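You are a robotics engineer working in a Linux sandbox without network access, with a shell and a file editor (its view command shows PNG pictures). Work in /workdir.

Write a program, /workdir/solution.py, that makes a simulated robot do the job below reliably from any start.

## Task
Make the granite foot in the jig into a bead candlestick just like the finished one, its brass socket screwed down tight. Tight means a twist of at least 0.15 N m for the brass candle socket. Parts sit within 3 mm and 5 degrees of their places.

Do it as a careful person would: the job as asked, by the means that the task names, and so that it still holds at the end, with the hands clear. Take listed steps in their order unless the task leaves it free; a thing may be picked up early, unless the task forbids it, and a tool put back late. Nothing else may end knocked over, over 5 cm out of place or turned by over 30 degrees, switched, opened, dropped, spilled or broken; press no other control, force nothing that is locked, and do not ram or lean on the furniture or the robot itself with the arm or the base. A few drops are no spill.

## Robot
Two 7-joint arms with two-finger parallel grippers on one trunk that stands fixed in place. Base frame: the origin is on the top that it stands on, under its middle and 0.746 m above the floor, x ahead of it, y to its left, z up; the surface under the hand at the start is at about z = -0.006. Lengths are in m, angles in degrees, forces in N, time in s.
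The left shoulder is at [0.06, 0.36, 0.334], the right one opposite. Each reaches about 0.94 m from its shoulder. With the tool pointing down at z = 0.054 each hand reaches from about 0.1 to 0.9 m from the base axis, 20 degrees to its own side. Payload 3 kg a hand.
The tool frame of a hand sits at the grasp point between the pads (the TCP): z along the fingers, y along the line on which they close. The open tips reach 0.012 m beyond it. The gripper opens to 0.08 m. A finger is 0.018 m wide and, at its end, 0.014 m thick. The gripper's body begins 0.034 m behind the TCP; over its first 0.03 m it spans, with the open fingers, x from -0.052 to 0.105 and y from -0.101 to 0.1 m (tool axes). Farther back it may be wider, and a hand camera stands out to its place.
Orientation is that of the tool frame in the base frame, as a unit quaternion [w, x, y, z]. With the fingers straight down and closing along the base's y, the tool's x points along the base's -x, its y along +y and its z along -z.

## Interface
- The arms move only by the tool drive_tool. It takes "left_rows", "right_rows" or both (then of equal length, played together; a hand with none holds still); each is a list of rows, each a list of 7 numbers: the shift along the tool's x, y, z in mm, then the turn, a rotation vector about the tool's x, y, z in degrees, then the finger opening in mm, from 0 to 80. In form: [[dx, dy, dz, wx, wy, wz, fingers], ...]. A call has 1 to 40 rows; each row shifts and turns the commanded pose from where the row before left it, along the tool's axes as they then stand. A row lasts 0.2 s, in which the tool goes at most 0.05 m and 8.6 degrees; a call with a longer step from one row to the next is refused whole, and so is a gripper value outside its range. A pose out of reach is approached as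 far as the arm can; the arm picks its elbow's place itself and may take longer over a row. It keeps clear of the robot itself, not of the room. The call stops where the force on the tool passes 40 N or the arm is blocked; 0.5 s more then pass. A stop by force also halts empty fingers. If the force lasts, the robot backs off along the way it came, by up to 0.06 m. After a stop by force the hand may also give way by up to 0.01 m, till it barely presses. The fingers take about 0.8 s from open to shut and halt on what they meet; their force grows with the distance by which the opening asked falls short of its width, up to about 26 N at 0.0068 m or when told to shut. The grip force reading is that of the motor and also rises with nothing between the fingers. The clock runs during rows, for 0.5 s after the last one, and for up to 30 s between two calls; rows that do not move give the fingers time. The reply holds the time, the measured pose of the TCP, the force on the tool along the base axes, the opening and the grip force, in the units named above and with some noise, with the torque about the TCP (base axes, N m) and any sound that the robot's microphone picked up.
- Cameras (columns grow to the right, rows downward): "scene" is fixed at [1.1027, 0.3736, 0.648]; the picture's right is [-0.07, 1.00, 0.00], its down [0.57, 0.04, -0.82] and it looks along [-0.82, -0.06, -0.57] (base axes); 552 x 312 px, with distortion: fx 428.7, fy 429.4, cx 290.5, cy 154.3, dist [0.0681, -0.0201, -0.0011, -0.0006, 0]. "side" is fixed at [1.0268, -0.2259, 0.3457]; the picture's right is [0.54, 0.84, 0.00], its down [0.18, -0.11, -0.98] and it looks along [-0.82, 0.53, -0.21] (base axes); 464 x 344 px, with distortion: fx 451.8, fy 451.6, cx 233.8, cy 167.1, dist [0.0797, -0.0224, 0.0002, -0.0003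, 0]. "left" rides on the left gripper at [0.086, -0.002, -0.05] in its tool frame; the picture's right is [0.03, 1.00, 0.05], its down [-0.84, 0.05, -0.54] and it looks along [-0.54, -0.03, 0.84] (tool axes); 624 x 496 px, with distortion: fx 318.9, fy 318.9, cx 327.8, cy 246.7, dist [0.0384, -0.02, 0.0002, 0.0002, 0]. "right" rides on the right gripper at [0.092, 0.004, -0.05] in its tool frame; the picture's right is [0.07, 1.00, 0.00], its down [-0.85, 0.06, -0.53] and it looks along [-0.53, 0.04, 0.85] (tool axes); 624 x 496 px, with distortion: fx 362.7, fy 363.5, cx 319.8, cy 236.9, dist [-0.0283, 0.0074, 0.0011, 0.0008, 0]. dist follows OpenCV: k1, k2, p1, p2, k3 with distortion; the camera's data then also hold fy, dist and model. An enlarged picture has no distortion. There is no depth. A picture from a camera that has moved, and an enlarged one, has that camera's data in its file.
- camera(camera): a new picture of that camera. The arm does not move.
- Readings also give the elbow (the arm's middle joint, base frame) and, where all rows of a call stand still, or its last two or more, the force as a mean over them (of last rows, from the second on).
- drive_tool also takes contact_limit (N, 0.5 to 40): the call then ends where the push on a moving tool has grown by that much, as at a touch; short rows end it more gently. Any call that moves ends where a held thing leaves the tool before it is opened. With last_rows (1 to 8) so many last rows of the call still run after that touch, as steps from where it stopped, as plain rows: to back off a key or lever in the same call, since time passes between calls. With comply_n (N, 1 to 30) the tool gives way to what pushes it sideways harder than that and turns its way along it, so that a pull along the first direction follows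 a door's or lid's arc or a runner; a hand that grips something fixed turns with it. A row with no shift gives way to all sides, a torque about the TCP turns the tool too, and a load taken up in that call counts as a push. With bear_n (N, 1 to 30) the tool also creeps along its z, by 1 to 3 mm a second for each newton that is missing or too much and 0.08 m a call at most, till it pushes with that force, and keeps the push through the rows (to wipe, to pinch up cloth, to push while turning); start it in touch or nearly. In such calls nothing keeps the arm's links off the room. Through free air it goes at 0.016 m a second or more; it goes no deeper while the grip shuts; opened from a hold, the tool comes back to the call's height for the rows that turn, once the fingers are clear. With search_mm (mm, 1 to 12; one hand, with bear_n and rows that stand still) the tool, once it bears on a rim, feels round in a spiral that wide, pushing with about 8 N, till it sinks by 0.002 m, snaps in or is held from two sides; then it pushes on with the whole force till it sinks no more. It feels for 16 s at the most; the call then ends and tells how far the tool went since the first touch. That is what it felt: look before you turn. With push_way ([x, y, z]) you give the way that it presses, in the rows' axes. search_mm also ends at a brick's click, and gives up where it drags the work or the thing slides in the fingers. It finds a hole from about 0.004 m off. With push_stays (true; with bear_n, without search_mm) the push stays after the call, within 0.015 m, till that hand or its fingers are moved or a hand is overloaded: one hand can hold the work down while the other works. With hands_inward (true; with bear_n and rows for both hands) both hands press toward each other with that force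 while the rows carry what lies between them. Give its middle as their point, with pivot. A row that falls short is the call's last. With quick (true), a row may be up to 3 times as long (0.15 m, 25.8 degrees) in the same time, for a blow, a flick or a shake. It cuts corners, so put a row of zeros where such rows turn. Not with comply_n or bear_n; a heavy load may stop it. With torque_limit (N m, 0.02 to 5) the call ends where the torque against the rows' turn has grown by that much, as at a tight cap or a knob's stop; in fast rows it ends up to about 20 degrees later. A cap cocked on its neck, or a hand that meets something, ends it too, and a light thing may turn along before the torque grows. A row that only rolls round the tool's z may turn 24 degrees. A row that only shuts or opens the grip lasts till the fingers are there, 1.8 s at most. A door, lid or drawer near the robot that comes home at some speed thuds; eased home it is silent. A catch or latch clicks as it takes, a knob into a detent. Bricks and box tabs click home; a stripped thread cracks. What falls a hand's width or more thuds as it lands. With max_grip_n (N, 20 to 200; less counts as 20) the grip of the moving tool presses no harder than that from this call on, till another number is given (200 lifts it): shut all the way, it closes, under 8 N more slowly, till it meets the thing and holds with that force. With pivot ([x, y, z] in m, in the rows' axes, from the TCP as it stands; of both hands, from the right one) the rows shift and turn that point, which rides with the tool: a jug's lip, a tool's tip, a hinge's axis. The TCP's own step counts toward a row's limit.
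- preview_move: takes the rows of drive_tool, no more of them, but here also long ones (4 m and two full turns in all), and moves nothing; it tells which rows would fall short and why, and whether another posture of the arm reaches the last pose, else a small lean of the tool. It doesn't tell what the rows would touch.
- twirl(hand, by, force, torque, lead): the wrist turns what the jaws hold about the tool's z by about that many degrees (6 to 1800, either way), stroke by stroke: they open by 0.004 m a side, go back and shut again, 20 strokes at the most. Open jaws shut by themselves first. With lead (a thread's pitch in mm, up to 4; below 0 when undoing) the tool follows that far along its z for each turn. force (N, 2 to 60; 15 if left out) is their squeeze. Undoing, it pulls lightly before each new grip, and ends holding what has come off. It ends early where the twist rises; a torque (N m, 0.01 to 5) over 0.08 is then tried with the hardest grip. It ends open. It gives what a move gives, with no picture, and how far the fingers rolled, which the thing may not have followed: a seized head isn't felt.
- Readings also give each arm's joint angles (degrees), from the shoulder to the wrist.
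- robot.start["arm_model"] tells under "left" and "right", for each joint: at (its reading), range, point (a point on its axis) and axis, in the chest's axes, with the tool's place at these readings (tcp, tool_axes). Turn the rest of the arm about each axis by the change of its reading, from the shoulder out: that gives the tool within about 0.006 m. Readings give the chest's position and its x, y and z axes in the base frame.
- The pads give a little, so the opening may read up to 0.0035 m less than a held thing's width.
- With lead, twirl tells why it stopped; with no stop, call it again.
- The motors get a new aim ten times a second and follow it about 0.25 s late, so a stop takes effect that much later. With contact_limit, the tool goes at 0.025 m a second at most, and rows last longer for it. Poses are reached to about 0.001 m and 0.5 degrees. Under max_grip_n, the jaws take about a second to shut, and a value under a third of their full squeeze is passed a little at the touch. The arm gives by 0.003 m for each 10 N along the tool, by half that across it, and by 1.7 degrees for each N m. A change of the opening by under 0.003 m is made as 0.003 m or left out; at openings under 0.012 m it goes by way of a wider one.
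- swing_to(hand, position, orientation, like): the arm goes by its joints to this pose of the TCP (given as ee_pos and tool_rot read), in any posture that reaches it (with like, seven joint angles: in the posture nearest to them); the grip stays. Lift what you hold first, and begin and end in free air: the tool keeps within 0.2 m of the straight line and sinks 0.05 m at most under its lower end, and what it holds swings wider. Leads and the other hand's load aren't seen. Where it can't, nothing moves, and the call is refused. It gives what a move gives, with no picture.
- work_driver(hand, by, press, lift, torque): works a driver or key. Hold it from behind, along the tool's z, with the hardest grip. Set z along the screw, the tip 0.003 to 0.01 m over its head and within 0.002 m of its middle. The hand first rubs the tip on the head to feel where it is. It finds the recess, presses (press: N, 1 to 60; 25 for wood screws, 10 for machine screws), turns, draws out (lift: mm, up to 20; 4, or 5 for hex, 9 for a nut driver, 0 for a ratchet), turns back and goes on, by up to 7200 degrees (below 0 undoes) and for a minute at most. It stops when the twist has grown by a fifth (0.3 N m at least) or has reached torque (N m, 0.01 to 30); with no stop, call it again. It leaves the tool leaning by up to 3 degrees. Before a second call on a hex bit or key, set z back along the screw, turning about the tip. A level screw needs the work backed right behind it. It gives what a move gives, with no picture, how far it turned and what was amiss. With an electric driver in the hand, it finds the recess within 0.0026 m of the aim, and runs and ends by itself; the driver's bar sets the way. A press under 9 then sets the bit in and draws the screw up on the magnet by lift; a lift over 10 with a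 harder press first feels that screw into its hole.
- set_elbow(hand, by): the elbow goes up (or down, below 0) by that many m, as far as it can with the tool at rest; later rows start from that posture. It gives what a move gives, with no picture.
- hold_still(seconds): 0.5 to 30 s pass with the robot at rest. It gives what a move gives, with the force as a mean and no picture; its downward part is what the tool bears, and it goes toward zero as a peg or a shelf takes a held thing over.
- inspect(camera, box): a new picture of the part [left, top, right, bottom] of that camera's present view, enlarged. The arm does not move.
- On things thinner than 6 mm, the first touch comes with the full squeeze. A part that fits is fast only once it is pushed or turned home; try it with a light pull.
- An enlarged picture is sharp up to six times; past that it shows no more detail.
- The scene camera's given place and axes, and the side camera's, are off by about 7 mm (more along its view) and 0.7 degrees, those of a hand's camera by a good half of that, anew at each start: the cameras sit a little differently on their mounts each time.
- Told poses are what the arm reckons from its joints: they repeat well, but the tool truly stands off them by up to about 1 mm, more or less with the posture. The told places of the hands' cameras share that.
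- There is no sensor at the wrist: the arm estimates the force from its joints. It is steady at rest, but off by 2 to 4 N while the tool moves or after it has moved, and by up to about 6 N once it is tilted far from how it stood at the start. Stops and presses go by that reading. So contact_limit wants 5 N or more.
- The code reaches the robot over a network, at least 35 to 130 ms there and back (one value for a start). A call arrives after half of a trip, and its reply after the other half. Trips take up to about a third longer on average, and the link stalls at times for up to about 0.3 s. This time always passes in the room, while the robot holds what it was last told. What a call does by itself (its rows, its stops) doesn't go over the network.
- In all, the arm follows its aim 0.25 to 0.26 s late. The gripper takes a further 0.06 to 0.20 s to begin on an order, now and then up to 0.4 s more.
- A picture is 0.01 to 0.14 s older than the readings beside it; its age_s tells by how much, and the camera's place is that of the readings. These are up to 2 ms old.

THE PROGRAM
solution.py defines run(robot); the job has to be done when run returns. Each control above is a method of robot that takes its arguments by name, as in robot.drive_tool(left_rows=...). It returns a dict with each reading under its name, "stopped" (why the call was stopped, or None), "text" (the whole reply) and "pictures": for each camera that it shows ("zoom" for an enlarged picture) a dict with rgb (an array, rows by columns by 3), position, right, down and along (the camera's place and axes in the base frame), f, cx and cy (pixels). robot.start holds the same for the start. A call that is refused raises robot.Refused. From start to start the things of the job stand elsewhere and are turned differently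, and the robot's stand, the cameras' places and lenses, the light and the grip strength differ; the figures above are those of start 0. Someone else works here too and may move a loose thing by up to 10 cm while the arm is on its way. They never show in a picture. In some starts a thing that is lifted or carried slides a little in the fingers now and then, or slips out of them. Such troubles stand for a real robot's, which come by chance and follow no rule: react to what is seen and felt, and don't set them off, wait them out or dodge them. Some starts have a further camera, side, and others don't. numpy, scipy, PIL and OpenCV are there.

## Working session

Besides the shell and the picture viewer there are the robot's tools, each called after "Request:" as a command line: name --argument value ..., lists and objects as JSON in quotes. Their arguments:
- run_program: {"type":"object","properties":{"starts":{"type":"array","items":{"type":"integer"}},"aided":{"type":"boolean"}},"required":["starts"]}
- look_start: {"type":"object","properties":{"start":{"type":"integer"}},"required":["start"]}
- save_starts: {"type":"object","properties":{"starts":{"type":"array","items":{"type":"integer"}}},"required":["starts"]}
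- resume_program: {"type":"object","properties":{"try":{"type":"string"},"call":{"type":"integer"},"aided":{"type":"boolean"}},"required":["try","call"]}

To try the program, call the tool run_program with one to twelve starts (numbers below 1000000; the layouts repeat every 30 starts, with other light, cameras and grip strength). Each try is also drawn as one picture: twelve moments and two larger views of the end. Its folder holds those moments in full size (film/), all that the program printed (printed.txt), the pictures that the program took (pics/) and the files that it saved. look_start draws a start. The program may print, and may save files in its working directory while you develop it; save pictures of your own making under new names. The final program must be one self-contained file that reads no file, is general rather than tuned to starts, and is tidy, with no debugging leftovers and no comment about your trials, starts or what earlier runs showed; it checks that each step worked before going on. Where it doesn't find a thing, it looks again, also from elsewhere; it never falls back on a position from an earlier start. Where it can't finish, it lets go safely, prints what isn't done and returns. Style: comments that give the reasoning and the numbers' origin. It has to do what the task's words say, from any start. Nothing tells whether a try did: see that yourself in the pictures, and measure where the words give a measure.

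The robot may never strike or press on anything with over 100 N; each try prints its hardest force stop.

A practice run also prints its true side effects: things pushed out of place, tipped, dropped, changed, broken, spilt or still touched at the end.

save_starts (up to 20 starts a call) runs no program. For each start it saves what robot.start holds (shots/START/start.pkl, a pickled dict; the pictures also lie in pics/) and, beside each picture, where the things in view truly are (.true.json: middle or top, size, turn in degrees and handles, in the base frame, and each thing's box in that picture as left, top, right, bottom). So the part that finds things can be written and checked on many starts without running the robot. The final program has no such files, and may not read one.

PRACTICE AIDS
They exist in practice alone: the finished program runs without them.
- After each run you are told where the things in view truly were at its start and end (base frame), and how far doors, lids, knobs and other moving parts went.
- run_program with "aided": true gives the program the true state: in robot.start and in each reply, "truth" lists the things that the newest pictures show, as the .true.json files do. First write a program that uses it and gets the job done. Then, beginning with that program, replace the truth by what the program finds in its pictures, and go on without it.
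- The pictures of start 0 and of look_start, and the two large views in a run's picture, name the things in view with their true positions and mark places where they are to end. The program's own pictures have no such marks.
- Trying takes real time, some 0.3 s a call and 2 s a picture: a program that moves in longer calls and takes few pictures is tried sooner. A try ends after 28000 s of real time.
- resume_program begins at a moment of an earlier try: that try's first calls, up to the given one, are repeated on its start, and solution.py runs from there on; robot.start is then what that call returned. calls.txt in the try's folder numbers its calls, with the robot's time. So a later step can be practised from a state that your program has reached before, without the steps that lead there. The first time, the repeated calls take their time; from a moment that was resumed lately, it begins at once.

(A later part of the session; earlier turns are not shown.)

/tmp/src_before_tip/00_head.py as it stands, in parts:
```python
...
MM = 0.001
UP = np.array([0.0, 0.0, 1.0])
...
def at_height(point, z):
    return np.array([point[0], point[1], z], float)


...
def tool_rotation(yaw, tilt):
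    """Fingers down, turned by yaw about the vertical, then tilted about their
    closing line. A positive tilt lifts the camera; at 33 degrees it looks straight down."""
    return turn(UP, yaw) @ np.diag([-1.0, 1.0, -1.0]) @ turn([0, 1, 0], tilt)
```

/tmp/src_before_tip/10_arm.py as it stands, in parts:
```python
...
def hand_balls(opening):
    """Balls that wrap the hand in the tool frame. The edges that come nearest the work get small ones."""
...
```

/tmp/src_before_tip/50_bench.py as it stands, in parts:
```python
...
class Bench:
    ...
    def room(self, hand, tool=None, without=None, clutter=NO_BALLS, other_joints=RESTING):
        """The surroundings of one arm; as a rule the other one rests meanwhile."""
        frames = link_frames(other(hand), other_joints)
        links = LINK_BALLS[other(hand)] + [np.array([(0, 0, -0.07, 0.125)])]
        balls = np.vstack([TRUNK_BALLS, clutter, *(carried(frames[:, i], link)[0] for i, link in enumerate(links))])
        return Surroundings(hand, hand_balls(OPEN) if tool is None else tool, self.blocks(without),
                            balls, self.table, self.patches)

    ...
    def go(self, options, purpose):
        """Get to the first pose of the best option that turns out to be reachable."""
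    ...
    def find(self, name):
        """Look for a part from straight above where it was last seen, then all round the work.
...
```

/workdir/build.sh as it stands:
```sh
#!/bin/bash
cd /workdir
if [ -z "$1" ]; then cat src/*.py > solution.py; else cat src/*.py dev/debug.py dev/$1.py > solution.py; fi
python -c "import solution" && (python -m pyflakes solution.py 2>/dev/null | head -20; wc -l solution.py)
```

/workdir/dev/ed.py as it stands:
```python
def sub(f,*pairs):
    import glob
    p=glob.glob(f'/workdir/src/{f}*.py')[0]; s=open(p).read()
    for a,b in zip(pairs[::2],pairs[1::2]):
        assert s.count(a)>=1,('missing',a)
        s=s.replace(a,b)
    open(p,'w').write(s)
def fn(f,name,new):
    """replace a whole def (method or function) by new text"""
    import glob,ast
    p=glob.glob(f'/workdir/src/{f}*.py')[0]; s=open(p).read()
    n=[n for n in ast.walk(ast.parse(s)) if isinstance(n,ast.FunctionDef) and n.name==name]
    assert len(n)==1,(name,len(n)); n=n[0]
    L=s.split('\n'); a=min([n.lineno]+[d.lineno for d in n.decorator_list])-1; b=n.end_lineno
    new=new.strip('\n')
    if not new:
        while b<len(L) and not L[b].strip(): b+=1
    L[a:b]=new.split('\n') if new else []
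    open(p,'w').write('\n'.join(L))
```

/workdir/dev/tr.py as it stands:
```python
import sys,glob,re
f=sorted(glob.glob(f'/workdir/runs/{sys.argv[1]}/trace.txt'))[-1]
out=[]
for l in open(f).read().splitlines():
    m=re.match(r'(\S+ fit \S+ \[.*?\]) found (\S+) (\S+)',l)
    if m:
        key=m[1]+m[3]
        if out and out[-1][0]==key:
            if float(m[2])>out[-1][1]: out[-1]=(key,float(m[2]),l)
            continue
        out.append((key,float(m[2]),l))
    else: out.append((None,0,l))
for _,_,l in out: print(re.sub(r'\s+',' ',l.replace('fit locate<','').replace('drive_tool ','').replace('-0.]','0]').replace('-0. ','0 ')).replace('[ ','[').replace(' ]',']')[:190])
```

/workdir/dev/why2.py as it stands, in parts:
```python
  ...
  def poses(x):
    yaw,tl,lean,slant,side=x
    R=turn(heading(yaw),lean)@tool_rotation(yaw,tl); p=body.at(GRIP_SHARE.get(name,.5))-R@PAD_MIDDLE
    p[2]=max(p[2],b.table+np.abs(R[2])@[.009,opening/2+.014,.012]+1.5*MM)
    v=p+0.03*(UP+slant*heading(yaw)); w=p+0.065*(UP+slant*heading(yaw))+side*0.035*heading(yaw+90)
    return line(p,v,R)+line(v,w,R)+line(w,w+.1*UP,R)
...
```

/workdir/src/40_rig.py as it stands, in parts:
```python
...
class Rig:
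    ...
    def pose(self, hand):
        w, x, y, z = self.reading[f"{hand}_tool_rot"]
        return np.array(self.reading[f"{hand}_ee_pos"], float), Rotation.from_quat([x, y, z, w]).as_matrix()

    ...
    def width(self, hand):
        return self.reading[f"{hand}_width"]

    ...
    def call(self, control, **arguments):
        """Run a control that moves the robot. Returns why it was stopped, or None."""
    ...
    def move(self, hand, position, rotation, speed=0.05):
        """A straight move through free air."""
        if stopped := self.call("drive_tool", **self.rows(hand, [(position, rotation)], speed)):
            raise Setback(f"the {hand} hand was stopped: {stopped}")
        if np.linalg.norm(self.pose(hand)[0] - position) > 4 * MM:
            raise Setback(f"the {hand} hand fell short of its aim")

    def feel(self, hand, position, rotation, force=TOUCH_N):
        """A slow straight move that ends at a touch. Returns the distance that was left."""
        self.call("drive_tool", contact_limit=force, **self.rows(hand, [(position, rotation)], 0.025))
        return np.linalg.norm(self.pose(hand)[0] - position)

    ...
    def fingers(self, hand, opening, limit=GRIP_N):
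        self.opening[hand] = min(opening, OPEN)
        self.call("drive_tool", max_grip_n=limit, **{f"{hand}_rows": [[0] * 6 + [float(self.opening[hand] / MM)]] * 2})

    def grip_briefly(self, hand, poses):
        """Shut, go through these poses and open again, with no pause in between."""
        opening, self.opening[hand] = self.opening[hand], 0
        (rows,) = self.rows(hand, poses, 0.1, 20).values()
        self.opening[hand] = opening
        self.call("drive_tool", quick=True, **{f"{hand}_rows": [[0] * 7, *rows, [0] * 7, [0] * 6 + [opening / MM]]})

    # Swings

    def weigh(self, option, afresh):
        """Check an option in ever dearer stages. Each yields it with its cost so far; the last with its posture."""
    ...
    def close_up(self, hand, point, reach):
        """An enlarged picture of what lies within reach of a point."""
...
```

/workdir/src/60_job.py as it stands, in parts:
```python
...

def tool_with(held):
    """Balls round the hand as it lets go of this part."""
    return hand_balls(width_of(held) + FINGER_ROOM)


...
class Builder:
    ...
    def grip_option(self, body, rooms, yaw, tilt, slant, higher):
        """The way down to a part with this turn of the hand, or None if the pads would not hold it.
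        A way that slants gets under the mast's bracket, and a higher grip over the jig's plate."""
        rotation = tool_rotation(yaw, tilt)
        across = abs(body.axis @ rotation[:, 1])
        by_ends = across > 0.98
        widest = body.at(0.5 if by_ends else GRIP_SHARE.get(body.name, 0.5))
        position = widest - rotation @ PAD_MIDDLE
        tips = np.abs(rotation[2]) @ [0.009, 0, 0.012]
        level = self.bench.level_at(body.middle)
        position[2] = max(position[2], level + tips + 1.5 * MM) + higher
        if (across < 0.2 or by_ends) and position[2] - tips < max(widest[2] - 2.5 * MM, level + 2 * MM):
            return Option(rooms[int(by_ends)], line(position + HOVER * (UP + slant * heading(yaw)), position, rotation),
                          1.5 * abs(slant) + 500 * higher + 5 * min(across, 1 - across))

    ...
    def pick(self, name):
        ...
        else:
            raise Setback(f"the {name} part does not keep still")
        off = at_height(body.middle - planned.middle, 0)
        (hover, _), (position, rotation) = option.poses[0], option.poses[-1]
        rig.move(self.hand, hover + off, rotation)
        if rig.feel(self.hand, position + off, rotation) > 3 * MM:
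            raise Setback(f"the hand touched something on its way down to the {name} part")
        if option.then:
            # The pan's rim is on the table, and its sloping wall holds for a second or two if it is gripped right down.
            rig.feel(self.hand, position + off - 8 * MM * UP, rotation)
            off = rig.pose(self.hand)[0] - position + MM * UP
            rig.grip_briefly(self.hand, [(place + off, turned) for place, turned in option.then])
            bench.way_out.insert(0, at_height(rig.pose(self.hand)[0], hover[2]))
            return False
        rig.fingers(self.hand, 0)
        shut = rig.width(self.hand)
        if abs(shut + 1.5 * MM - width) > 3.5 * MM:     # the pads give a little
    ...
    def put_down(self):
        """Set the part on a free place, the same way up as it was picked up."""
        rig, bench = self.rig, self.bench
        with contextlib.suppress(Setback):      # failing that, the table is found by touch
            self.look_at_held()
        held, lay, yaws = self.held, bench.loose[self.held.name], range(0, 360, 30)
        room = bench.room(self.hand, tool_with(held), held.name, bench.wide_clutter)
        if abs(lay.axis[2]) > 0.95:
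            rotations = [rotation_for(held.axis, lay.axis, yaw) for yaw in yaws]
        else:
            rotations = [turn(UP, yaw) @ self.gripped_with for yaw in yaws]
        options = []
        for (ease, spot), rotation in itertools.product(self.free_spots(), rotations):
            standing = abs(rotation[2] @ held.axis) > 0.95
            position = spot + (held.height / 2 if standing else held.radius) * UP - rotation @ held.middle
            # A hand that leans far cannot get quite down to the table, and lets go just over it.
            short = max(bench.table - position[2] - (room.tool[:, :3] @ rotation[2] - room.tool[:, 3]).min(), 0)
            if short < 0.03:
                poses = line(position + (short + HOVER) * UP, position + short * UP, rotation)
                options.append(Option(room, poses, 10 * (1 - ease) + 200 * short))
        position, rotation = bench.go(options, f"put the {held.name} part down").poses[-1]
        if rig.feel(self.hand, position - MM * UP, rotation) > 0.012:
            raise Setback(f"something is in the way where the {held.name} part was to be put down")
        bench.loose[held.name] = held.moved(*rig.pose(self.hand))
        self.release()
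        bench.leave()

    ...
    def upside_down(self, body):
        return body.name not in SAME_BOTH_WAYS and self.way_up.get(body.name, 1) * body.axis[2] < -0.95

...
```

Request:
resume_program --try "034_start91" --call 282 --aided true

```text
start 91: the program ran to its end; ended at 746 s after 241 calls; force stops 1, the hardest at 40 N; side effects: none; picture: runs/036_start91/film.png
truly, at the start (base frame, m): teal clay bead middle [0.391, 0.459, 0.007], turned -63.0 degrees; cream clay bead middle [0.493, 0.277, 0.004], turned 41.0 degrees; red clay bead middle [0.372, 0.29, 0.008], turned 174.0 degrees; yellow clay bead middle [0.342, 0.749, 0.005], turned -111.0 degrees; blue clay bead middle [0.299, 0.208, 0.005], turned 7.0 degrees; enamel drip pan middle [0.426, 0.592, 0.0], turned -23.0 degrees; brass candle socket middle [0.197, 0.288, 0.008], turned -73.0 degrees; finished candlestick middle [0.585, 0.478, 0.081], turned -68.0 degrees; sample sign middle [0.515, 0.658, 0.014], turned -128.0 degrees; letter o block middle [0.403, -0.139, 0.016], turned -78.0 degrees; granite foot middle [0.268, 0.405, 0.078], turned -92.0 degrees; letter s block middle [0.362, -0.23, 0.017], turned -97.0 degrees
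truly, at the end (base frame, m): teal clay bead middle [0.269, 0.405, 0.04], turned -89.0 degrees; cream clay bead middle [0.269, 0.405, 0.062], turned 27.0 degrees; red clay bead middle [0.269, 0.404, 0.086], turned -180.0 degrees; yellow clay bead middle [0.269, 0.404, 0.11], turned -71.0 degrees; blue clay bead middle [0.269, 0.404, 0.132], turned 49.0 degrees; enamel drip pan middle [0.416, 0.559, 0.0], turned -16.0 degrees; brass candle socket middle [0.197, 0.288, 0.008], turned -73.0 degrees
Traceback (most recent call last):
  File "solution.py", line 2264, in _run
    try: exec(cfg['do'],{**globals(),**locals()})
         ~~~~^^^^^^^^^^^^^^^^^^^^^^^^^^^^^^^^^^^^
  File "<string>", line 1, in <module>
  File "solution.py", line 2195, in wrapped
    r=old(*a,**k)
  File "solution.py", line 2036, in add
    raise GivenUp(f"the {name} part could not be put on")
<run_path>.GivenUp: the pan part could not be put on
real 323 cpu 91 745/98
```

```bash
cd /workdir/dev; python tr.py 036_start91 2>/dev/null | grep -v "colour\|scan\|clutter\|look down\|green\|purple\|socket" | cut -c1-190 | head -36; sed -n '300,316p' ../runs/036_start91/calls.txt | cut -c1-300
```

```text
419/9 fit_resting [8] found 0.57 pan at [419.9 548.1 0.1] axis [0 0 -1.] s 0.963 err [-0.1 -0.9 0.1]
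426/15 fit_resting [14] found 0.45 pan at [420.6 548.3 0.1] axis [0.03 0.04 -1.] s 0.964 err [0.6 -0.7 0.1]
439/15 went grip the pan part left cost 2.7 tilt -28 None [63. 49. -67. 148. 42. 31. 79.] gap 25.5 
440/15 fingers<pick at [421.8 547.6 76.1] w 64.7 g 0.0 F [2.4, 1.1, -0.8] 
440/16 fit_resting [15] found 0.54 pan at [420.5 547.9 0.1] axis [0 0. -1.] s 0.952 err [0.5 -1.1 0.1]
444/16 feel<pick at [421.1 547.2 12.] w 64.7 g 0.1 F [0.3, 1.0, 0.4] 
445/16 feel<pick at [421. 546.7 9.2] w 64.7 g 0.3 F [0.7, 0.1, -0.6] stopped in row 2 (left hand): the force on the tool changed by as much 
447/16 grip_briefly<pick at [413.3 559.3 22.3] w 0.0 g 17.4 F [-0.9, -0.4, -0.9] stopped in row 4 (left hand): the held thing left the tool; the comman 
454/21 fit_resting [20] found 0.43 pan at [418.6 548.8 0.1] axis [0.06 0.02 -1.] s 0.964 err [-0.4 -0.2 0.1]
454/22 fit_resting [21] found 0.54 pan at [419.1 549. 0.1] axis [0 0 -1.] s 0.963 err [0.1 0. 0.1]
466/22 went grip the pan part left cost 2.5 tilt -28 None [63. 49. -67. 149. 42. 31. 79.] gap 25.6 
467/22 fingers<pick at [419.9 548.2 76.4] w 65.0 g 0.1 F [0.3, -0.1, -0.1] 
467/23 fit_resting [22] found 0.53 pan at [419.2 548.2 0.1] axis [0 0. -1.] s 0.952 err [0.2 -0.8 0.1]
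471/23 feel<pick at [419.4 547.1 11.3] w 65.0 g 0.1 F [0.6, -0.3, 0.7] 
472/23 feel<pick at [419.8 546.9 9.2] w 65.0 g 0.5 F [2.4, -0.6, 0.5] stopped in row 2 (left hand): the force on the tool changed by as much 
474/23 grip_briefly<pick at [411.8 559.8 22.1] w 0.0 g 10.9 F [1.4, 0.9, 0.0] stopped in row 4 (left hand): the held thing left the tool; the comman 
480/28 fit_resting [27] found 0.42 pan at [417.2 549.5 0.1] axis [0.06 0.04 -1.] s 0.964 err [-1.8 0.5 0.1]
480/29 fit_resting [28] found 0.43 pan at [417.1 549.6 0.1] axis [0.07 0.01 -1.] s 0.965 err [-1.9 0.6 0.1]
480/30 fit_resting [29] found 0.05 pan at [296.7 195.5 0.1] axis [-0.02 0.06 1.] s 0.949 err [-122.3 -353.5 0.1]
480/31 fit_resting [30] found 0.06 pan at [359.6 963.1 0.1] axis [0 0.04 1.] s 0.952 err [-59.4 414.1 0.1]
480/32 fit_resting [31] found 0.09 pan at [758.1 698.3 0.1] axis [0 -0.03 -1.] s 0.948 err [339.1 149.3 0.1]
480/33 fit_resting [32] found 0.07 pan at [134.3 427.9 0.1] axis [0.06 -0.04 1.] s 0.948 err [-284.7 -121.1 0.1]
494/33 went grip the pan part left cost 2.8 tilt -28 None [63. 49. -67. 149. 42. 31. 79.] gap 25.6 
495/33 fingers<pick at [418.1 548.7 76.1] w 65.0 g 0.1 F [2.8, -2.8, 0.6] 
495/34 fit_resting [33] found 0.51 pan at [417.7 548.6 0.1] axis [0 0. -1.] s 0.950 err [-1.3 -0.4 0.1]
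500/34 feel<pick at [418.5 547.9 11.6] w 65.0 g 0.1 F [1.6, -1.1, -0.7] 
501/34 feel<pick at [418.7 547.8 9.2] w 65.0 g 0.1 F [1.9, -0.1, 1.4] stopped in row 2 (left hand): the force on the tool changed by as much 
502/34 grip_briefly<pick at [410.8 560.7 22.9] w 0.0 g 14.9 F [0.7, -0.3, -1.0] stopped in row 4 (left hand): the held thing left the tool; the comman 
509/39 fit_resting [38] found 0.42 pan at [416.5 549.8 0.1] axis [0.06 0.04 -1.] s 0.965 err [-0.5 -0.2 0.1]
509/40 fit_resting [39] found 0.44 pan at [416.7 549.7 0.1] axis [0.05 0.04 -1.] s 0.965 err [-0.3 -0.3 0.1]
522/40 went grip the pan part left cost 2.7 tilt -28 None [63. 49. -67. 149. 41. 31. 79.] gap 25.5 
523/40 fingers<pick at [417.6 549.2 76.2] w 65.0 g 0.1 F [1.2, -1.1, 0.6] 
523/41 fit_resting [40] found 0.52 pan at [417. 549.5 0.1] axis [0 0. -1.] s 0.952 err [0. -0.5 0.1]
527/41 feel<pick at [418.6 548.1 10.9] w 65.0 g 0.1 F [0.7, 1.5, 0.8] 
528/41 feel<pick at [418.7 548.1 9.4] w 65.0 g 0.1 F [0.8, -0.5, 0.2] stopped in row 2 (left hand): the force on the tool changed by as much 
530/41 grip_briefly<pick at [410.2 560.2 22.1] w 0.0 g 17.0 F [1.7, 1.2, 0.1] stopped in row 4 (left hand): the held thing left the tool; the comman 
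300 427.9 s inspect
301 434.7 s swing_to
302 436.8 s swing_to
303 438.6 s swing_to
304 439.4 s swing_to
305 439.4 s preview_move
306 440.6 s drive_tool
307 440.6 s inspect
308 441.7 s drive_tool
309 444.8 s drive_tool
310 445.9 s drive_tool
311 447.7 s drive_tool
312 449.8 s drive_tool
313 451.5 s swing_to
314 454.1 s swing_to
315 454.2 s inspect
316 454.2 s inspect
```

```bash
cd /workdir/dev; cat > exp_pan.py <<'EOF'
rig=B.rig; hand='left'
def truth():
    rig.close_up(hand,P,0.05); t=NOWTR['pan']; return np.array(t['centre'])
body=b.find('pan'); P=body.middle
rooms=[b.room(hand,hand_balls(0.065),'pan')]
opts=[]
for yaw in range(0,360,15):
    o=B.grip_option(body,rooms,yaw,0,0,0); p,R=o.poses[-1]
    opts.append(replace(o,detail=yaw,then=[(p,tool_rotation(yaw,t)) for t in (-14,-28,-14,0,15,30,45,52)]))
o=b.go(opts,'x'); yaw=o.detail
for tilt,dz,gn in [(0,0.5,20),(0,0,20),(0,-1,20),(-28,0,20),(-28,-1,20),(-28,-2,20),(52,-1,20),(15,-1,20),(0,0,200),(-28,-1,200)]:
    R=tool_rotation(yaw,tilt)
    rig.move(hand,at_height(rig.pose(hand)[0],0.07),rig.pose(hand)[1])
    rig.fingers(hand,0.065); P=truth()
    body=replace(body,middle=P); o=B.grip_option(body,rooms,yaw,tilt,0,0)
    rig.move(hand,*o.poses[0]); rig.feel(hand,*o.poses[-1]); rig.feel(hand,o.poses[-1][0]-0.008*UP,R)
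    p0=rig.pose(hand)[0]; F0=rig.reading['left_wrist_force'][2]
    rig.move(hand,p0+dz*MM*UP,R); F1=rig.reading['left_wrist_force'][2]
    out=[]
    try:
        rig.fingers(hand,0,gn); t0=rig.reading['t']; out.append(('w',round(rig.width(hand)*1e3,1),'Fz',rig.reading['left_wrist_force'][2],'z',round((rig.pose(hand)[0][2]-p0[2])*1e3,1)))
        rig.move(hand,p0+0.02*UP,R); out.append((round(rig.reading['t']-t0,1),round(rig.width(hand)*1e3,1),round(truth()[2]*1e3,1)))
        for i in range(4):
            rig.call('hold_still',seconds=1.5); out.append((round(rig.reading['t']-t0,1),round(rig.width(hand)*1e3,1),round(truth()[2]*1e3,1)))
        rig.move(hand,p0+0.003*UP,R)
    except Slipped: out.append('slipped %.1f'%(rig.reading['t']-t0))
    print(tilt,dz,gn,'touch z %.1f F %.1f %.1f'%(p0[2]*1e3,F0,F1),*[' '.join(map(str,x)) if isinstance(x,tuple) else x for x in out],sep=' | ')
    rig.fingers(hand,0.065)
EOF
echo "dict(run='034_start91',stack='teal cream red yellow blue'.split(),do=open('/workdir/dev/exp_pan.py').read())" > resume.cfg
```

```text
(no output)
```

Request:
resume_program --try "034_start91" --call 282 --aided true

```text
start 91: the program ran to its end; ended at 601 s after 151 calls; force stops 0; side effects: none; picture: runs/037_start91/film.png
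truly, at the start (base frame, m): teal clay bead middle [0.391, 0.459, 0.007], turned -63.0 degrees; cream clay bead middle [0.493, 0.277, 0.004], turned 41.0 degrees; red clay bead middle [0.372, 0.29, 0.008], turned 174.0 degrees; yellow clay bead middle [0.342, 0.749, 0.005], turned -111.0 degrees; blue clay bead middle [0.299, 0.208, 0.005], turned 7.0 degrees; enamel drip pan middle [0.426, 0.592, 0.0], turned -23.0 degrees; brass candle socket middle [0.197, 0.288, 0.008], turned -73.0 degrees; finished candlestick middle [0.585, 0.478, 0.081], turned -68.0 degrees; sample sign middle [0.515, 0.658, 0.014], turned -128.0 degrees; letter o block middle [0.403, -0.139, 0.016], turned -78.0 degrees; granite foot middle [0.268, 0.405, 0.078], turned -92.0 degrees; letter s block middle [0.362, -0.23, 0.017], turned -97.0 degrees
truly, at the end (base frame, m): teal clay bead middle [0.269, 0.405, 0.04], turned -89.0 degrees; cream clay bead middle [0.269, 0.405, 0.062], turned 27.0 degrees; red clay bead middle [0.269, 0.404, 0.086], turned -180.0 degrees; yellow clay bead middle [0.269, 0.404, 0.11], turned -71.0 degrees; blue clay bead middle [0.269, 0.404, 0.132], turned 49.0 degrees; enamel drip pan middle [0.437, 0.552, 0.0], turned -30.0 degrees; brass candle socket middle [0.197, 0.288, 0.008], turned -73.0 degrees
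0 | 0.5 | 20 | touch z 6.4 F -1.4 -1.8 | w 50.5 Fz 5.6 z 2.9 | slipped 0.8
0 | 0 | 20 | touch z 6.6 F 0.9 0.2 | w 50.2 Fz 2.8 z 1.3 | slipped 0.9
0 | -1 | 20 | touch z 6.6 F -0.6 3.6 | w 51.0 Fz 4.5 z -0.1 | 1.2 50.2 17.0 | 3.3 50.2 17.0 | 5.4 50.2 17.0 | 7.5 50.2 17.0 | 9.6 50.2 17.0
-28 | 0 | 20 | touch z 9.4 F -0.6 -1.1 | w 49.6 Fz 2.3 z 1.0 | slipped 0.8
-28 | -1 | 20 | touch z 9.4 F 1.1 4.1 | w 49.6 Fz 5.5 z 0.9 | slipped 0.9
-28 | -2 | 20 | touch z 9.3 F 0.2 6.5 | w 50.5 Fz 7.2 z -0.1 | 1.2 50.5 18.0 | 3.3 50.5 14.0 | slipped 5.4
52 | -1 | 20 | touch z 17.8 F -1.4 6.2 | w 0.0 Fz 8.4 z 1.1 | 1.7 0.0 0.0 | 3.8 0.0 0.0 | 5.9 0.0 0.0 | 8.0 0.0 0.0 | 10.1 0.0 0.0
15 | -1 | 20 | touch z 8.3 F 0.5 2.6 | w 49.0 Fz 8.0 z 1.5 | slipped 0.8
0 | 0 | 200 | touch z 6.3 F 1.2 1.5 | w 49.6 Fz 6.2 z 2.1 | slipped 1.0
-28 | -1 | 200 | touch z 9.4 F -0.2 2.2 | w 49.6 Fz 6.1 z 0.8 | slipped 0.9
real 138 cpu 10 601/37
```

```bash
cd /workdir/dev; cat > e.py <<'EOF'
from ed import *
fn('40','grip_briefly','''
    def grip_briefly(self, hand, poses):
        """With the tips on the table: shut, go through these poses and open again, all without a pause.
        While they shut, 3 mm of the arm's give keep them down with 10 N."""
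        (rows,) = self.rows(hand, poses, 0.1, 20).values()
        press, opening = np.r_[-3 * UP @ self.pose(hand)[1], 0, 0, 0], rows[0][6]
        shut = [[*step[:6], 0] for step in (0 * press, -press, *rows, 0 * press)]
        rows = np.array([[*press, opening], *shut, [*0 * press, opening]])
        self.call("drive_tool", quick=True, **{f"{hand}_rows": rows.tolist()})
''')
sub('60',"# The pan's rim is on the table, and its sloping wall holds for a second or two if it is gripped right down.",
"# The pan's rim is on the table, and its sloping wall holds only briefly, and only right down there.")
EOF
PYTHONPATH=. python e.py; echo "dict(run='034_start91',stack='teal cream red yellow blue'.split(),do=\"B.add('pan')\")" > resume.cfg; cd ..;  ./build.sh res
```

```text
2268 solution.py
```

Request:
resume_program --try "034_start91" --call 282 --aided true

```text
start 91: the program ran to its end; ended at 747 s after 256 calls; force stops 2, the hardest at 40 N; side effects: none; picture: runs/038_start91/film.png
truly, at the start (base frame, m): teal clay bead middle [0.391, 0.459, 0.007], turned -63.0 degrees; cream clay bead middle [0.493, 0.277, 0.004], turned 41.0 degrees; red clay bead middle [0.372, 0.29, 0.008], turned 174.0 degrees; yellow clay bead middle [0.342, 0.749, 0.005], turned -111.0 degrees; blue clay bead middle [0.299, 0.208, 0.005], turned 7.0 degrees; enamel drip pan middle [0.426, 0.592, 0.0], turned -23.0 degrees; brass candle socket middle [0.197, 0.288, 0.008], turned -73.0 degrees; finished candlestick middle [0.585, 0.478, 0.081], turned -68.0 degrees; sample sign middle [0.515, 0.658, 0.014], turned -128.0 degrees; letter o block middle [0.403, -0.139, 0.016], turned -78.0 degrees; granite foot middle [0.268, 0.405, 0.078], turned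 -92.0 degrees; letter s block middle [0.362, -0.23, 0.017], turned -97.0 degrees
truly, at the end (base frame, m): teal clay bead middle [0.269, 0.405, 0.04], turned -89.0 degrees; cream clay bead middle [0.269, 0.405, 0.062], turned 27.0 degrees; red clay bead middle [0.269, 0.404, 0.086], turned -180.0 degrees; yellow clay bead middle [0.269, 0.404, 0.11], turned -71.0 degrees; blue clay bead middle [0.269, 0.404, 0.132], turned 49.0 degrees; enamel drip pan middle [0.429, 0.537, 0.0], turned 47.0 degrees; brass candle socket middle [0.197, 0.288, 0.008], turned -73.0 degrees
Traceback (most recent call last):
  File "solution.py", line 2266, in _run
    try: exec(cfg['do'],{**globals(),**locals()})
         ~~~~^^^^^^^^^^^^^^^^^^^^^^^^^^^^^^^^^^^^
  File "<string>", line 1, in <module>
  File "solution.py", line 2197, in wrapped
    r=old(*a,**k)
  File "solution.py", line 2038, in add
    raise GivenUp(f"the {name} part could not be put on")
<run_path>.GivenUp: the pan part could not be put on
real 328 cpu 91 747/115
```

```bash
cd /workdir/dev; python tr.py 038_start91 2>/dev/null | grep -v "colour\|scan\|clutter\|look down\|green\|purple\|socket\|fit_rest\|fingers<" | cut -c1-170 | head -50
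```

```text
440/15 went grip the pan part left cost 2.7 tilt -28 None [63. 49. -67. 148. 42. 31. 79.] gap 29.8 
446/16 feel<pick at [420.9 547.9 11.4] w 64.7 g 0.1 F [0.9, 1.1, 0.4] 
447/16 feel<pick at [421.3 547.9 9.1] w 64.7 g 0.1 F [-0.2, -1.1, 0.5] stopped in row 2 (left hand): the force on the tool changed by as much 
449/16 grip_briefly<pick at [412.7 560.4 22.5] w 0.0 g 15.3 F [-0.1, 0.8, -0.6] stopped in row 6 (left hand): the held thing left the tool; the comman 
470/26 went grip the pan part left cost 2.8 tilt -28 None [63. 49. -67. 149. 42. 31. 79.] gap 25.4 
475/27 feel<pick at [419.5 547.8 10.6] w 64.4 g 0.0 F [-0.8, -1.4, 0.3] 
476/27 feel<pick at [420. 547.6 9.3] w 64.4 g 0.1 F [1.7, 0.0, -0.4] stopped in row 2 (left hand): the force on the tool changed by as much 
478/27 grip_briefly<pick at [409.8 561.5 22.9] w 0.0 g 15.2 F [0.1, -0.2, -1.5] stopped in row 6 (left hand): the held thing left the tool; the comman 
491/32 went grip the pan part left cost 2.4 tilt 52 None [8. 44. -50. 121. 51. 94. -2.] gap 12.2 
497/33 feel<pick at [416.4 554.3 9.5] w 64.4 g 0.0 F [-0.1, -0.2, 0.4] 
498/33 feel<pick at [416.5 554.4 8.6] w 64.4 g 0.1 F [1.4, 0.1, 0.7] stopped in row 2 (left hand): the force on the tool changed by as much 
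500/33 grip_briefly<pick at [412.6 540.3 23.4] w 0.0 g 17.7 F [-0.2, 1.2, -0.3] stopped in row 6 (left hand): the held thing left the tool; the comman 
518/38 went grip the pan part left cost 2.7 tilt -28 None [63. 49. -67. 149. 41. 30. 79.] gap 25.6 
523/39 feel<pick at [417.7 547.4 10.9] w 65.3 g 0.2 F [-1.0, -0.2, 0.3] 
524/39 feel<pick at [416.9 548. 9.5] w 65.3 g 0.0 F [0.3, -0.2, -0.2] stopped in row 2 (left hand): the force on the tool changed by as much 
525/39 grip_briefly<pick at [417.3 547.5 9.2] w 55.4 g 0.0 F [0.2, -2.1, 3.4] stopped in row 2 (left hand): the force on the tool passed its limit a 
543/44 went grip the pan part left cost 2.1 tilt 52 None [8. 43. -50. 121. 50. 93. -2.] gap 12.2 
548/45 feel<pick at [414.7 556. 11.6] w 64.4 g 0.1 F [0.9, -0.9, 0.4] 
549/45 feel<pick at [414.8 555.6 8.8] w 64.4 g 0.1 F [-0.4, -1.1, -0.6] stopped in row 2 (left hand): the force on the tool changed by as much 
551/45 grip_briefly<pick at [411. 543.2 23.3] w 6.1 g 0.0 F [-0.8, 2.0, 0.0] stopped in row 6 (left hand): the held thing left the tool; the comman 
564/50 went grip the pan part left cost 2.1 tilt 52 None [8. 43. -50. 121. 50. 93. -2.] gap 12.2 
569/51 feel<pick at [415.2 556.6 11.5] w 65.5 g 0.1 F [1.6, -0.2, 1.3] 
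570/51 feel<pick at [415.5 556.6 8.8] w 65.3 g 0.1 F [0.9, 0.8, 0.4] stopped in row 2 (left hand): the force on the tool changed by as much 
572/51 grip_briefly<pick at [411.7 543.2 24.] w 0.0 g 14.8 F [1.2, -0.1, 0.9] stopped in row 6 (left hand): the held thing left the tool; the comman 
586/57 went grip the pan part left cost 2.1 tilt 52 None [8. 43. -50. 121. 51. 94. -2.] gap 12.2 
592/58 feel<pick at [415.6 554.5 10.5] w 65.3 g 0.0 F [0.6, -1.4, 1.5] 
593/58 feel<pick at [415.7 554.8 8.9] w 65.3 g 0.0 F [2.1, -1.4, 0.7] stopped in row 2 (left hand): the force on the tool changed by as much 
595/58 grip_briefly<pick at [411.4 541.9 23.9] w 0.0 g 6.9 F [1.2, 0.2, -0.9] stopped in row 6 (left hand): the held thing left the tool; the comman 
611/63 went grip the pan part left cost 2.7 tilt -28 None [63. 49. -67. 149. 41. 30. 79.] gap 25.6 
616/64 feel<pick at [416.5 549.3 12.] w 64.7 g 0.1 F [1.0, -1.5, -2.0] 
617/64 feel<pick at [416.4 548.8 9.3] w 64.7 g 0.1 F [0.7, -0.5, -1.8] stopped in row 2 (left hand): the force on the tool passed its limit a 
619/64 grip_briefly<pick at [412.1 555.9 19.] w 0.0 g 13.2 F [1.0, 1.2, 0.9] stopped in row 5 (left hand): the held thing left the tool; the comman 
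638/74 went grip the pan part left cost 2.7 tilt -28 None [56. 40. -63. 155. 36. 13. 67.] gap 28.0 
643/75 feel<pick at [403.1 567.6 12.] w 64.4 g 0.1 F [0.6, 1.1, 0.1] 
644/75 feel<pick at [403. 567.1 9.5] w 64.4 g 0.1 F [1.0, 0.3, 0.5] stopped in row 2 (left hand): the force on the tool changed by as much 
646/75 grip_briefly<pick at [401. 574. 16.5] w 0.0 g 13.9 F [-3.0, 0.5, 13.8] stopped in row 5 (left hand): the held thing left the tool; the comman 
674/97 went grip the pan part left cost 2.6 tilt 52 None [12. 48. -65. 136. 82. 97. 10.] gap 21.4 
680/98 feel<pick at [390. 595.3 11.3] w 64.7 g 0.0 F [0.8, -0.5, -0.3] 
681/98 feel<pick at [390. 595. 8.8] w 64.7 g 0.0 F [-0.7, 0.7, 0.6] stopped in row 2 (left hand): the force on the tool changed by as much 
683/98 grip_briefly<pick at [396.2 584.4 24.] w 0.0 g 0.3 F [-0.3, -0.4, 0.0] stopped in row 6 (left hand): the held thing left the tool; the comman 
698/103 went grip the pan part left cost 2.5 tilt 52 None [12. 48. -65. 136. 81. 97. 10.] gap 21.1 
704/104 feel<pick at [389.5 595.1 10.7] w 65.0 g 0.0 F [1.2, 0.1, 0.6] 
705/104 feel<pick at [389.9 595.3 8.7] w 65.0 g 0.0 F [1.4, -1.6, 1.3] stopped in row 2 (left hand): the force on the tool changed by as much 
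707/104 grip_briefly<pick at [396.3 582.7 23.4] w 0.0 g 11.2 F [0.0, 0.9, -0.8] stopped in row 6 (left hand): the held thing left the tool; the comman 
723/114 went grip the pan part left cost 2.4 tilt 52 None [12. 48. -65. 136. 82. 97. 10.] gap 21.1 
729/115 feel<pick at [389.6 594.9 9.2] w 64.7 g 0.1 F [1.3, 2.1, -0.4] 
730/115 feel<pick at [389.7 595. 8.8] w 64.7 g 0.0 F [0.4, 1.7, -0.7] stopped in row 2 (left hand): the force on the tool changed by as much 
```

View /workdir/runs/038_start91/film.png

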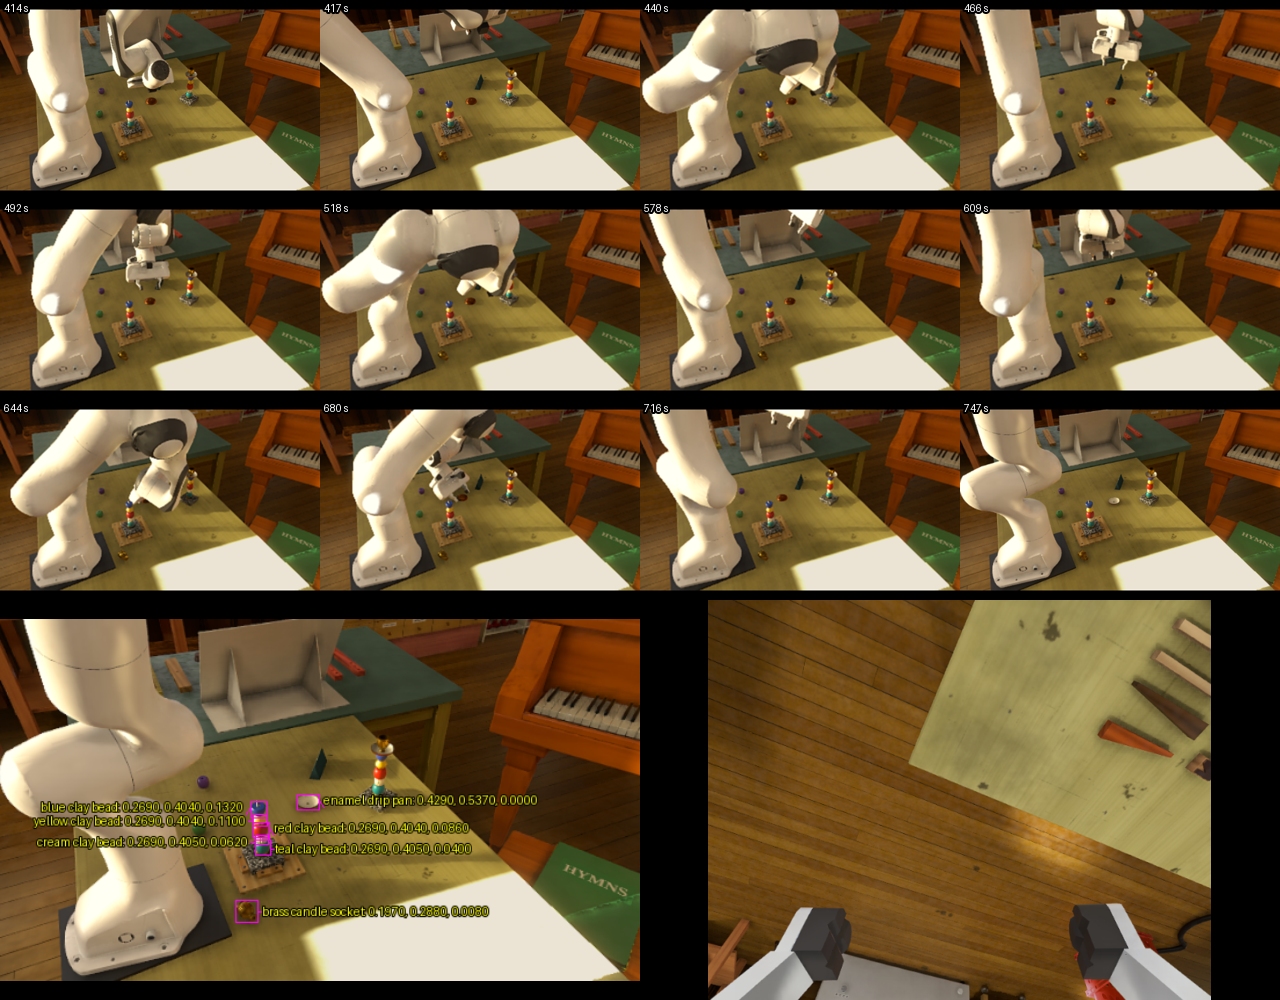

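```bash
cd /workdir/dev; cp /tmp/src_before_tip/*.py ../src/; cat > e.py <<'EOF'
from ed import *
sub('60','''        if name == "pan" and self.upside_down(body):    # its rim is on the table, so the tips have to go right down
            rig.feel(self.hand, position + off - 8 * MM * UP, rotation)
            rig.move(self.hand, rig.pose(self.hand)[0] + 0.5 * MM * UP, rotation)
''','''        if on_rim(body):    # the arm's give over 2.5 mm keeps the tips on the table with 8 N
            rig.feel(self.hand, position + off - 8 * MM * UP, rotation)
            rig.move(self.hand, rig.pose(self.hand)[0] - 2.5 * MM * UP, rotation)
''',
'''def tool_with(held):''','''def on_rim(body):
    """A pan that lies upside down slopes all over. Only flat tips, pressed on the table, get hold of its rim."""
    return body.name == "pan" and body.axis[2] < 0


def tool_with(held):''',
'''        if (across < 0.2 or by_ends) and position[2] - tips < max(widest[2] - 2.5 * MM, level + 2 * MM):
''','''        deep = position[2] - tips < max(widest[2] - 2.5 * MM, level + 2 * MM)
        if deep and (across < 0.2 or by_ends) and not (tilt and on_rim(body)):
''',
'if short < 0.03:','if short < 0.033:')
EOF
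PYTHONPATH=. python e.py; cd ..;  ./build.sh res
```

```text
2250 solution.py
```

Request:
resume_program --try "034_start91" --call 282 --aided true

```text
start 91: the program ran to its end; ended at 574 s after 46 calls; force stops 1, the hardest at 40 N; side effects: none; picture: runs/039_start91/film.png
truly, at the start (base frame, m): teal clay bead middle [0.391, 0.459, 0.007], turned -63.0 degrees; cream clay bead middle [0.493, 0.277, 0.004], turned 41.0 degrees; red clay bead middle [0.372, 0.29, 0.008], turned 174.0 degrees; yellow clay bead middle [0.342, 0.749, 0.005], turned -111.0 degrees; blue clay bead middle [0.299, 0.208, 0.005], turned 7.0 degrees; enamel drip pan middle [0.426, 0.592, 0.0], turned -23.0 degrees; brass candle socket middle [0.197, 0.288, 0.008], turned -73.0 degrees; finished candlestick middle [0.585, 0.478, 0.081], turned -68.0 degrees; sample sign middle [0.515, 0.658, 0.014], turned -128.0 degrees; letter o block middle [0.403, -0.139, 0.016], turned -78.0 degrees; granite foot middle [0.268, 0.405, 0.078], turned -92.0 degrees; letter s block middle [0.362, -0.23, 0.017], turned -97.0 degrees
truly, at the end (base frame, m): teal clay bead middle [0.269, 0.405, 0.04], turned -89.0 degrees; cream clay bead middle [0.269, 0.405, 0.062], turned 27.0 degrees; red clay bead middle [0.269, 0.404, 0.086], turned -180.0 degrees; yellow clay bead middle [0.269, 0.404, 0.11], turned -71.0 degrees; blue clay bead middle [0.269, 0.404, 0.132], turned 49.0 degrees; enamel drip pan middle [0.466, 0.436, 0.0], turned 21.0 degrees; brass candle socket middle [0.197, 0.288, 0.008], turned -73.0 degrees
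Setback: could not get into place to put the pan part down: no posture is clear.
Setback: could not get into place to put the pan part down: no posture is clear.
Setback: could not get into place to put the pan part down: no posture is clear.
Setback: could not get into place to put the pan part down: no posture is clear.
Setback: could not get into place to put the pan part down: no posture is clear.
Setback: could not get into place to put the pan part down: no posture is clear.
Setback: could not get into place to put the pan part down: no posture is clear.
Setback: could not get into place to put the pan part down: no posture is clear.
Setback: could not get into place to put the pan part down: no posture is clear.
Setback: could not get into place to put the pan part down: no posture is clear.
Setback: could not get into place to put the pan part down: no posture is clear.
Traceback (most recent call last):
  File "solution.py", line 2248, in _run
    try: exec(cfg['do'],{**globals(),**locals()})
         ~~~~^^^^^^^^^^^^^^^^^^^^^^^^^^^^^^^^^^^^
  File "<string>", line 1, in <module>
  File "solution.py", line 2179, in wrapped
    r=old(*a,**k)
  File "solution.py", line 2020, in add
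    raise GivenUp(f"the {name} part could not be put on")
<run_path>.GivenUp: the pan part could not be put on
real 247 cpu 127 574/28
```

```bash
cd /workdir/dev; python tr.py 039_start91 2>/dev/null | grep -v "colour\|scan\|clutter\|look down\|green\|purple\|socket\|fit_rest\|no posture" | cut -c1-200 | head -50; grep -h "passed its limit" ../runs/039_start91/*.txt | head; grep -c "passed its limit" ../runs/034_*/trace.txt
```

```text
435/15 went grip the pan part left cost 24.6 tilt 0 False [-27. 11. -1. 154. 1. 15. 28.] gap 32.9 
436/15 fingers<pick at [421.3 549.3 72.6] w 64.7 g 0.0 F [0.1, -0.4, -1.6] 
441/16 feel<pick at [420.1 549.1 8.2] w 64.7 g 0.0 F [0.6, 0.9, -1.3] 
442/16 feel<pick at [420.2 548.8 6.5] w 64.7 g 0.0 F [0.9, 0.2, 1.4] stopped in row 2 (left hand): the force on the tool changed by as much 
443/16 fingers<pick at [420.6 549. 8.5] w 49.9 g 21.8 F [-1.1, -0.4, 4.3] stopped in row 1 (left hand): the force on the tool passed its limit a 
447/17 locate_held [16] found 0.38 pan at [420.2 548.6 65.9] axis [0.05 -0.01 -1.] s 0.952 err [-0.8 -1.4 0.9]
447/18 locate_held [17] found 0.49 pan at [420.4 548.6 65.5] axis [0.05 -0.03 -1.] s 0.952 err [-0.6 -1.4 0.5]
447/19 locate_held [18] found 0.49 pan at [420.3 548.6 65.5] axis [0.05 -0.03 -1.] s 0.952 err [-0.7 -1.4 0.5]
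447/20 locate_held [19] found 0.47 pan at [420.2 548.6 65.5] axis [0.05 -0.03 -1.] s 0.952 err [-0.8 -1.4 0.5]
447/21 locate_held [20] found 0.48 pan at [420.3 548.6 65.5] axis [0.05 -0.03 -1.] s 0.952 err [-0.7 -1.4 0.5]
447/22 locate_held [21] found 0.50 pan at [420.3 548.6 65.5] axis [0.05 -0.03 -1.] s 0.952 err [-0.7 -1.4 0.5]
447/23 locate_held [22] found 0.50 pan at [420.3 548.5 65.5] axis [0.05 -0.03 -1.] s 0.952 err [-0.7 -1.5 0.5]
447/24 locate_held [23] found 0.48 pan at [420.3 548.6 65.4] axis [0.05 -0.03 -1.] s 0.952 err [-0.7 -1.4 0.4]
447/25 locate_held [24] found 0.48 pan at [420.3 548.6 65.4] axis [0.05 -0.03 -1.] s 0.952 err [-0.7 -1.4 0.4]
447/26 locate_held [25] found 0.49 pan at [420.3 548.6 65.4] axis [0.05 -0.03 -1.] s 0.952 err [-0.7 -1.4 0.4]
447/27 locate_held [26] found 0.48 pan at [420.3 548.6 65.4] axis [0.05 -0.03 -1.] s 0.952 err [-0.7 -1.4 0.4]
447/28 locate_held [27] found 0.49 pan at [420.3 548.5 65.4] axis [0.05 -0.03 -1.] s 0.952 err [-0.7 -1.5 0.4]
443/16   drive_tool fingers<pick at [420.6 549.    8.5] w 49.9 g 21.8 F [-1.1, -0.4, 4.3] stopped in row 1 (left hand): the force on the tool passed its limit a   
../runs/034_start71/trace.txt:0
../runs/034_start72/trace.txt:0
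../runs/034_start73/trace.txt:0
../runs/034_start80/trace.txt:0
../runs/034_start85/trace.txt:0
../runs/034_start86/trace.txt:0
../runs/034_start87/trace.txt:0
../runs/034_start88/trace.txt:0
../runs/034_start89/trace.txt:0
../runs/034_start90/trace.txt:0
../runs/034_start91/trace.txt:0
../runs/034_start92/trace.txt:0
```

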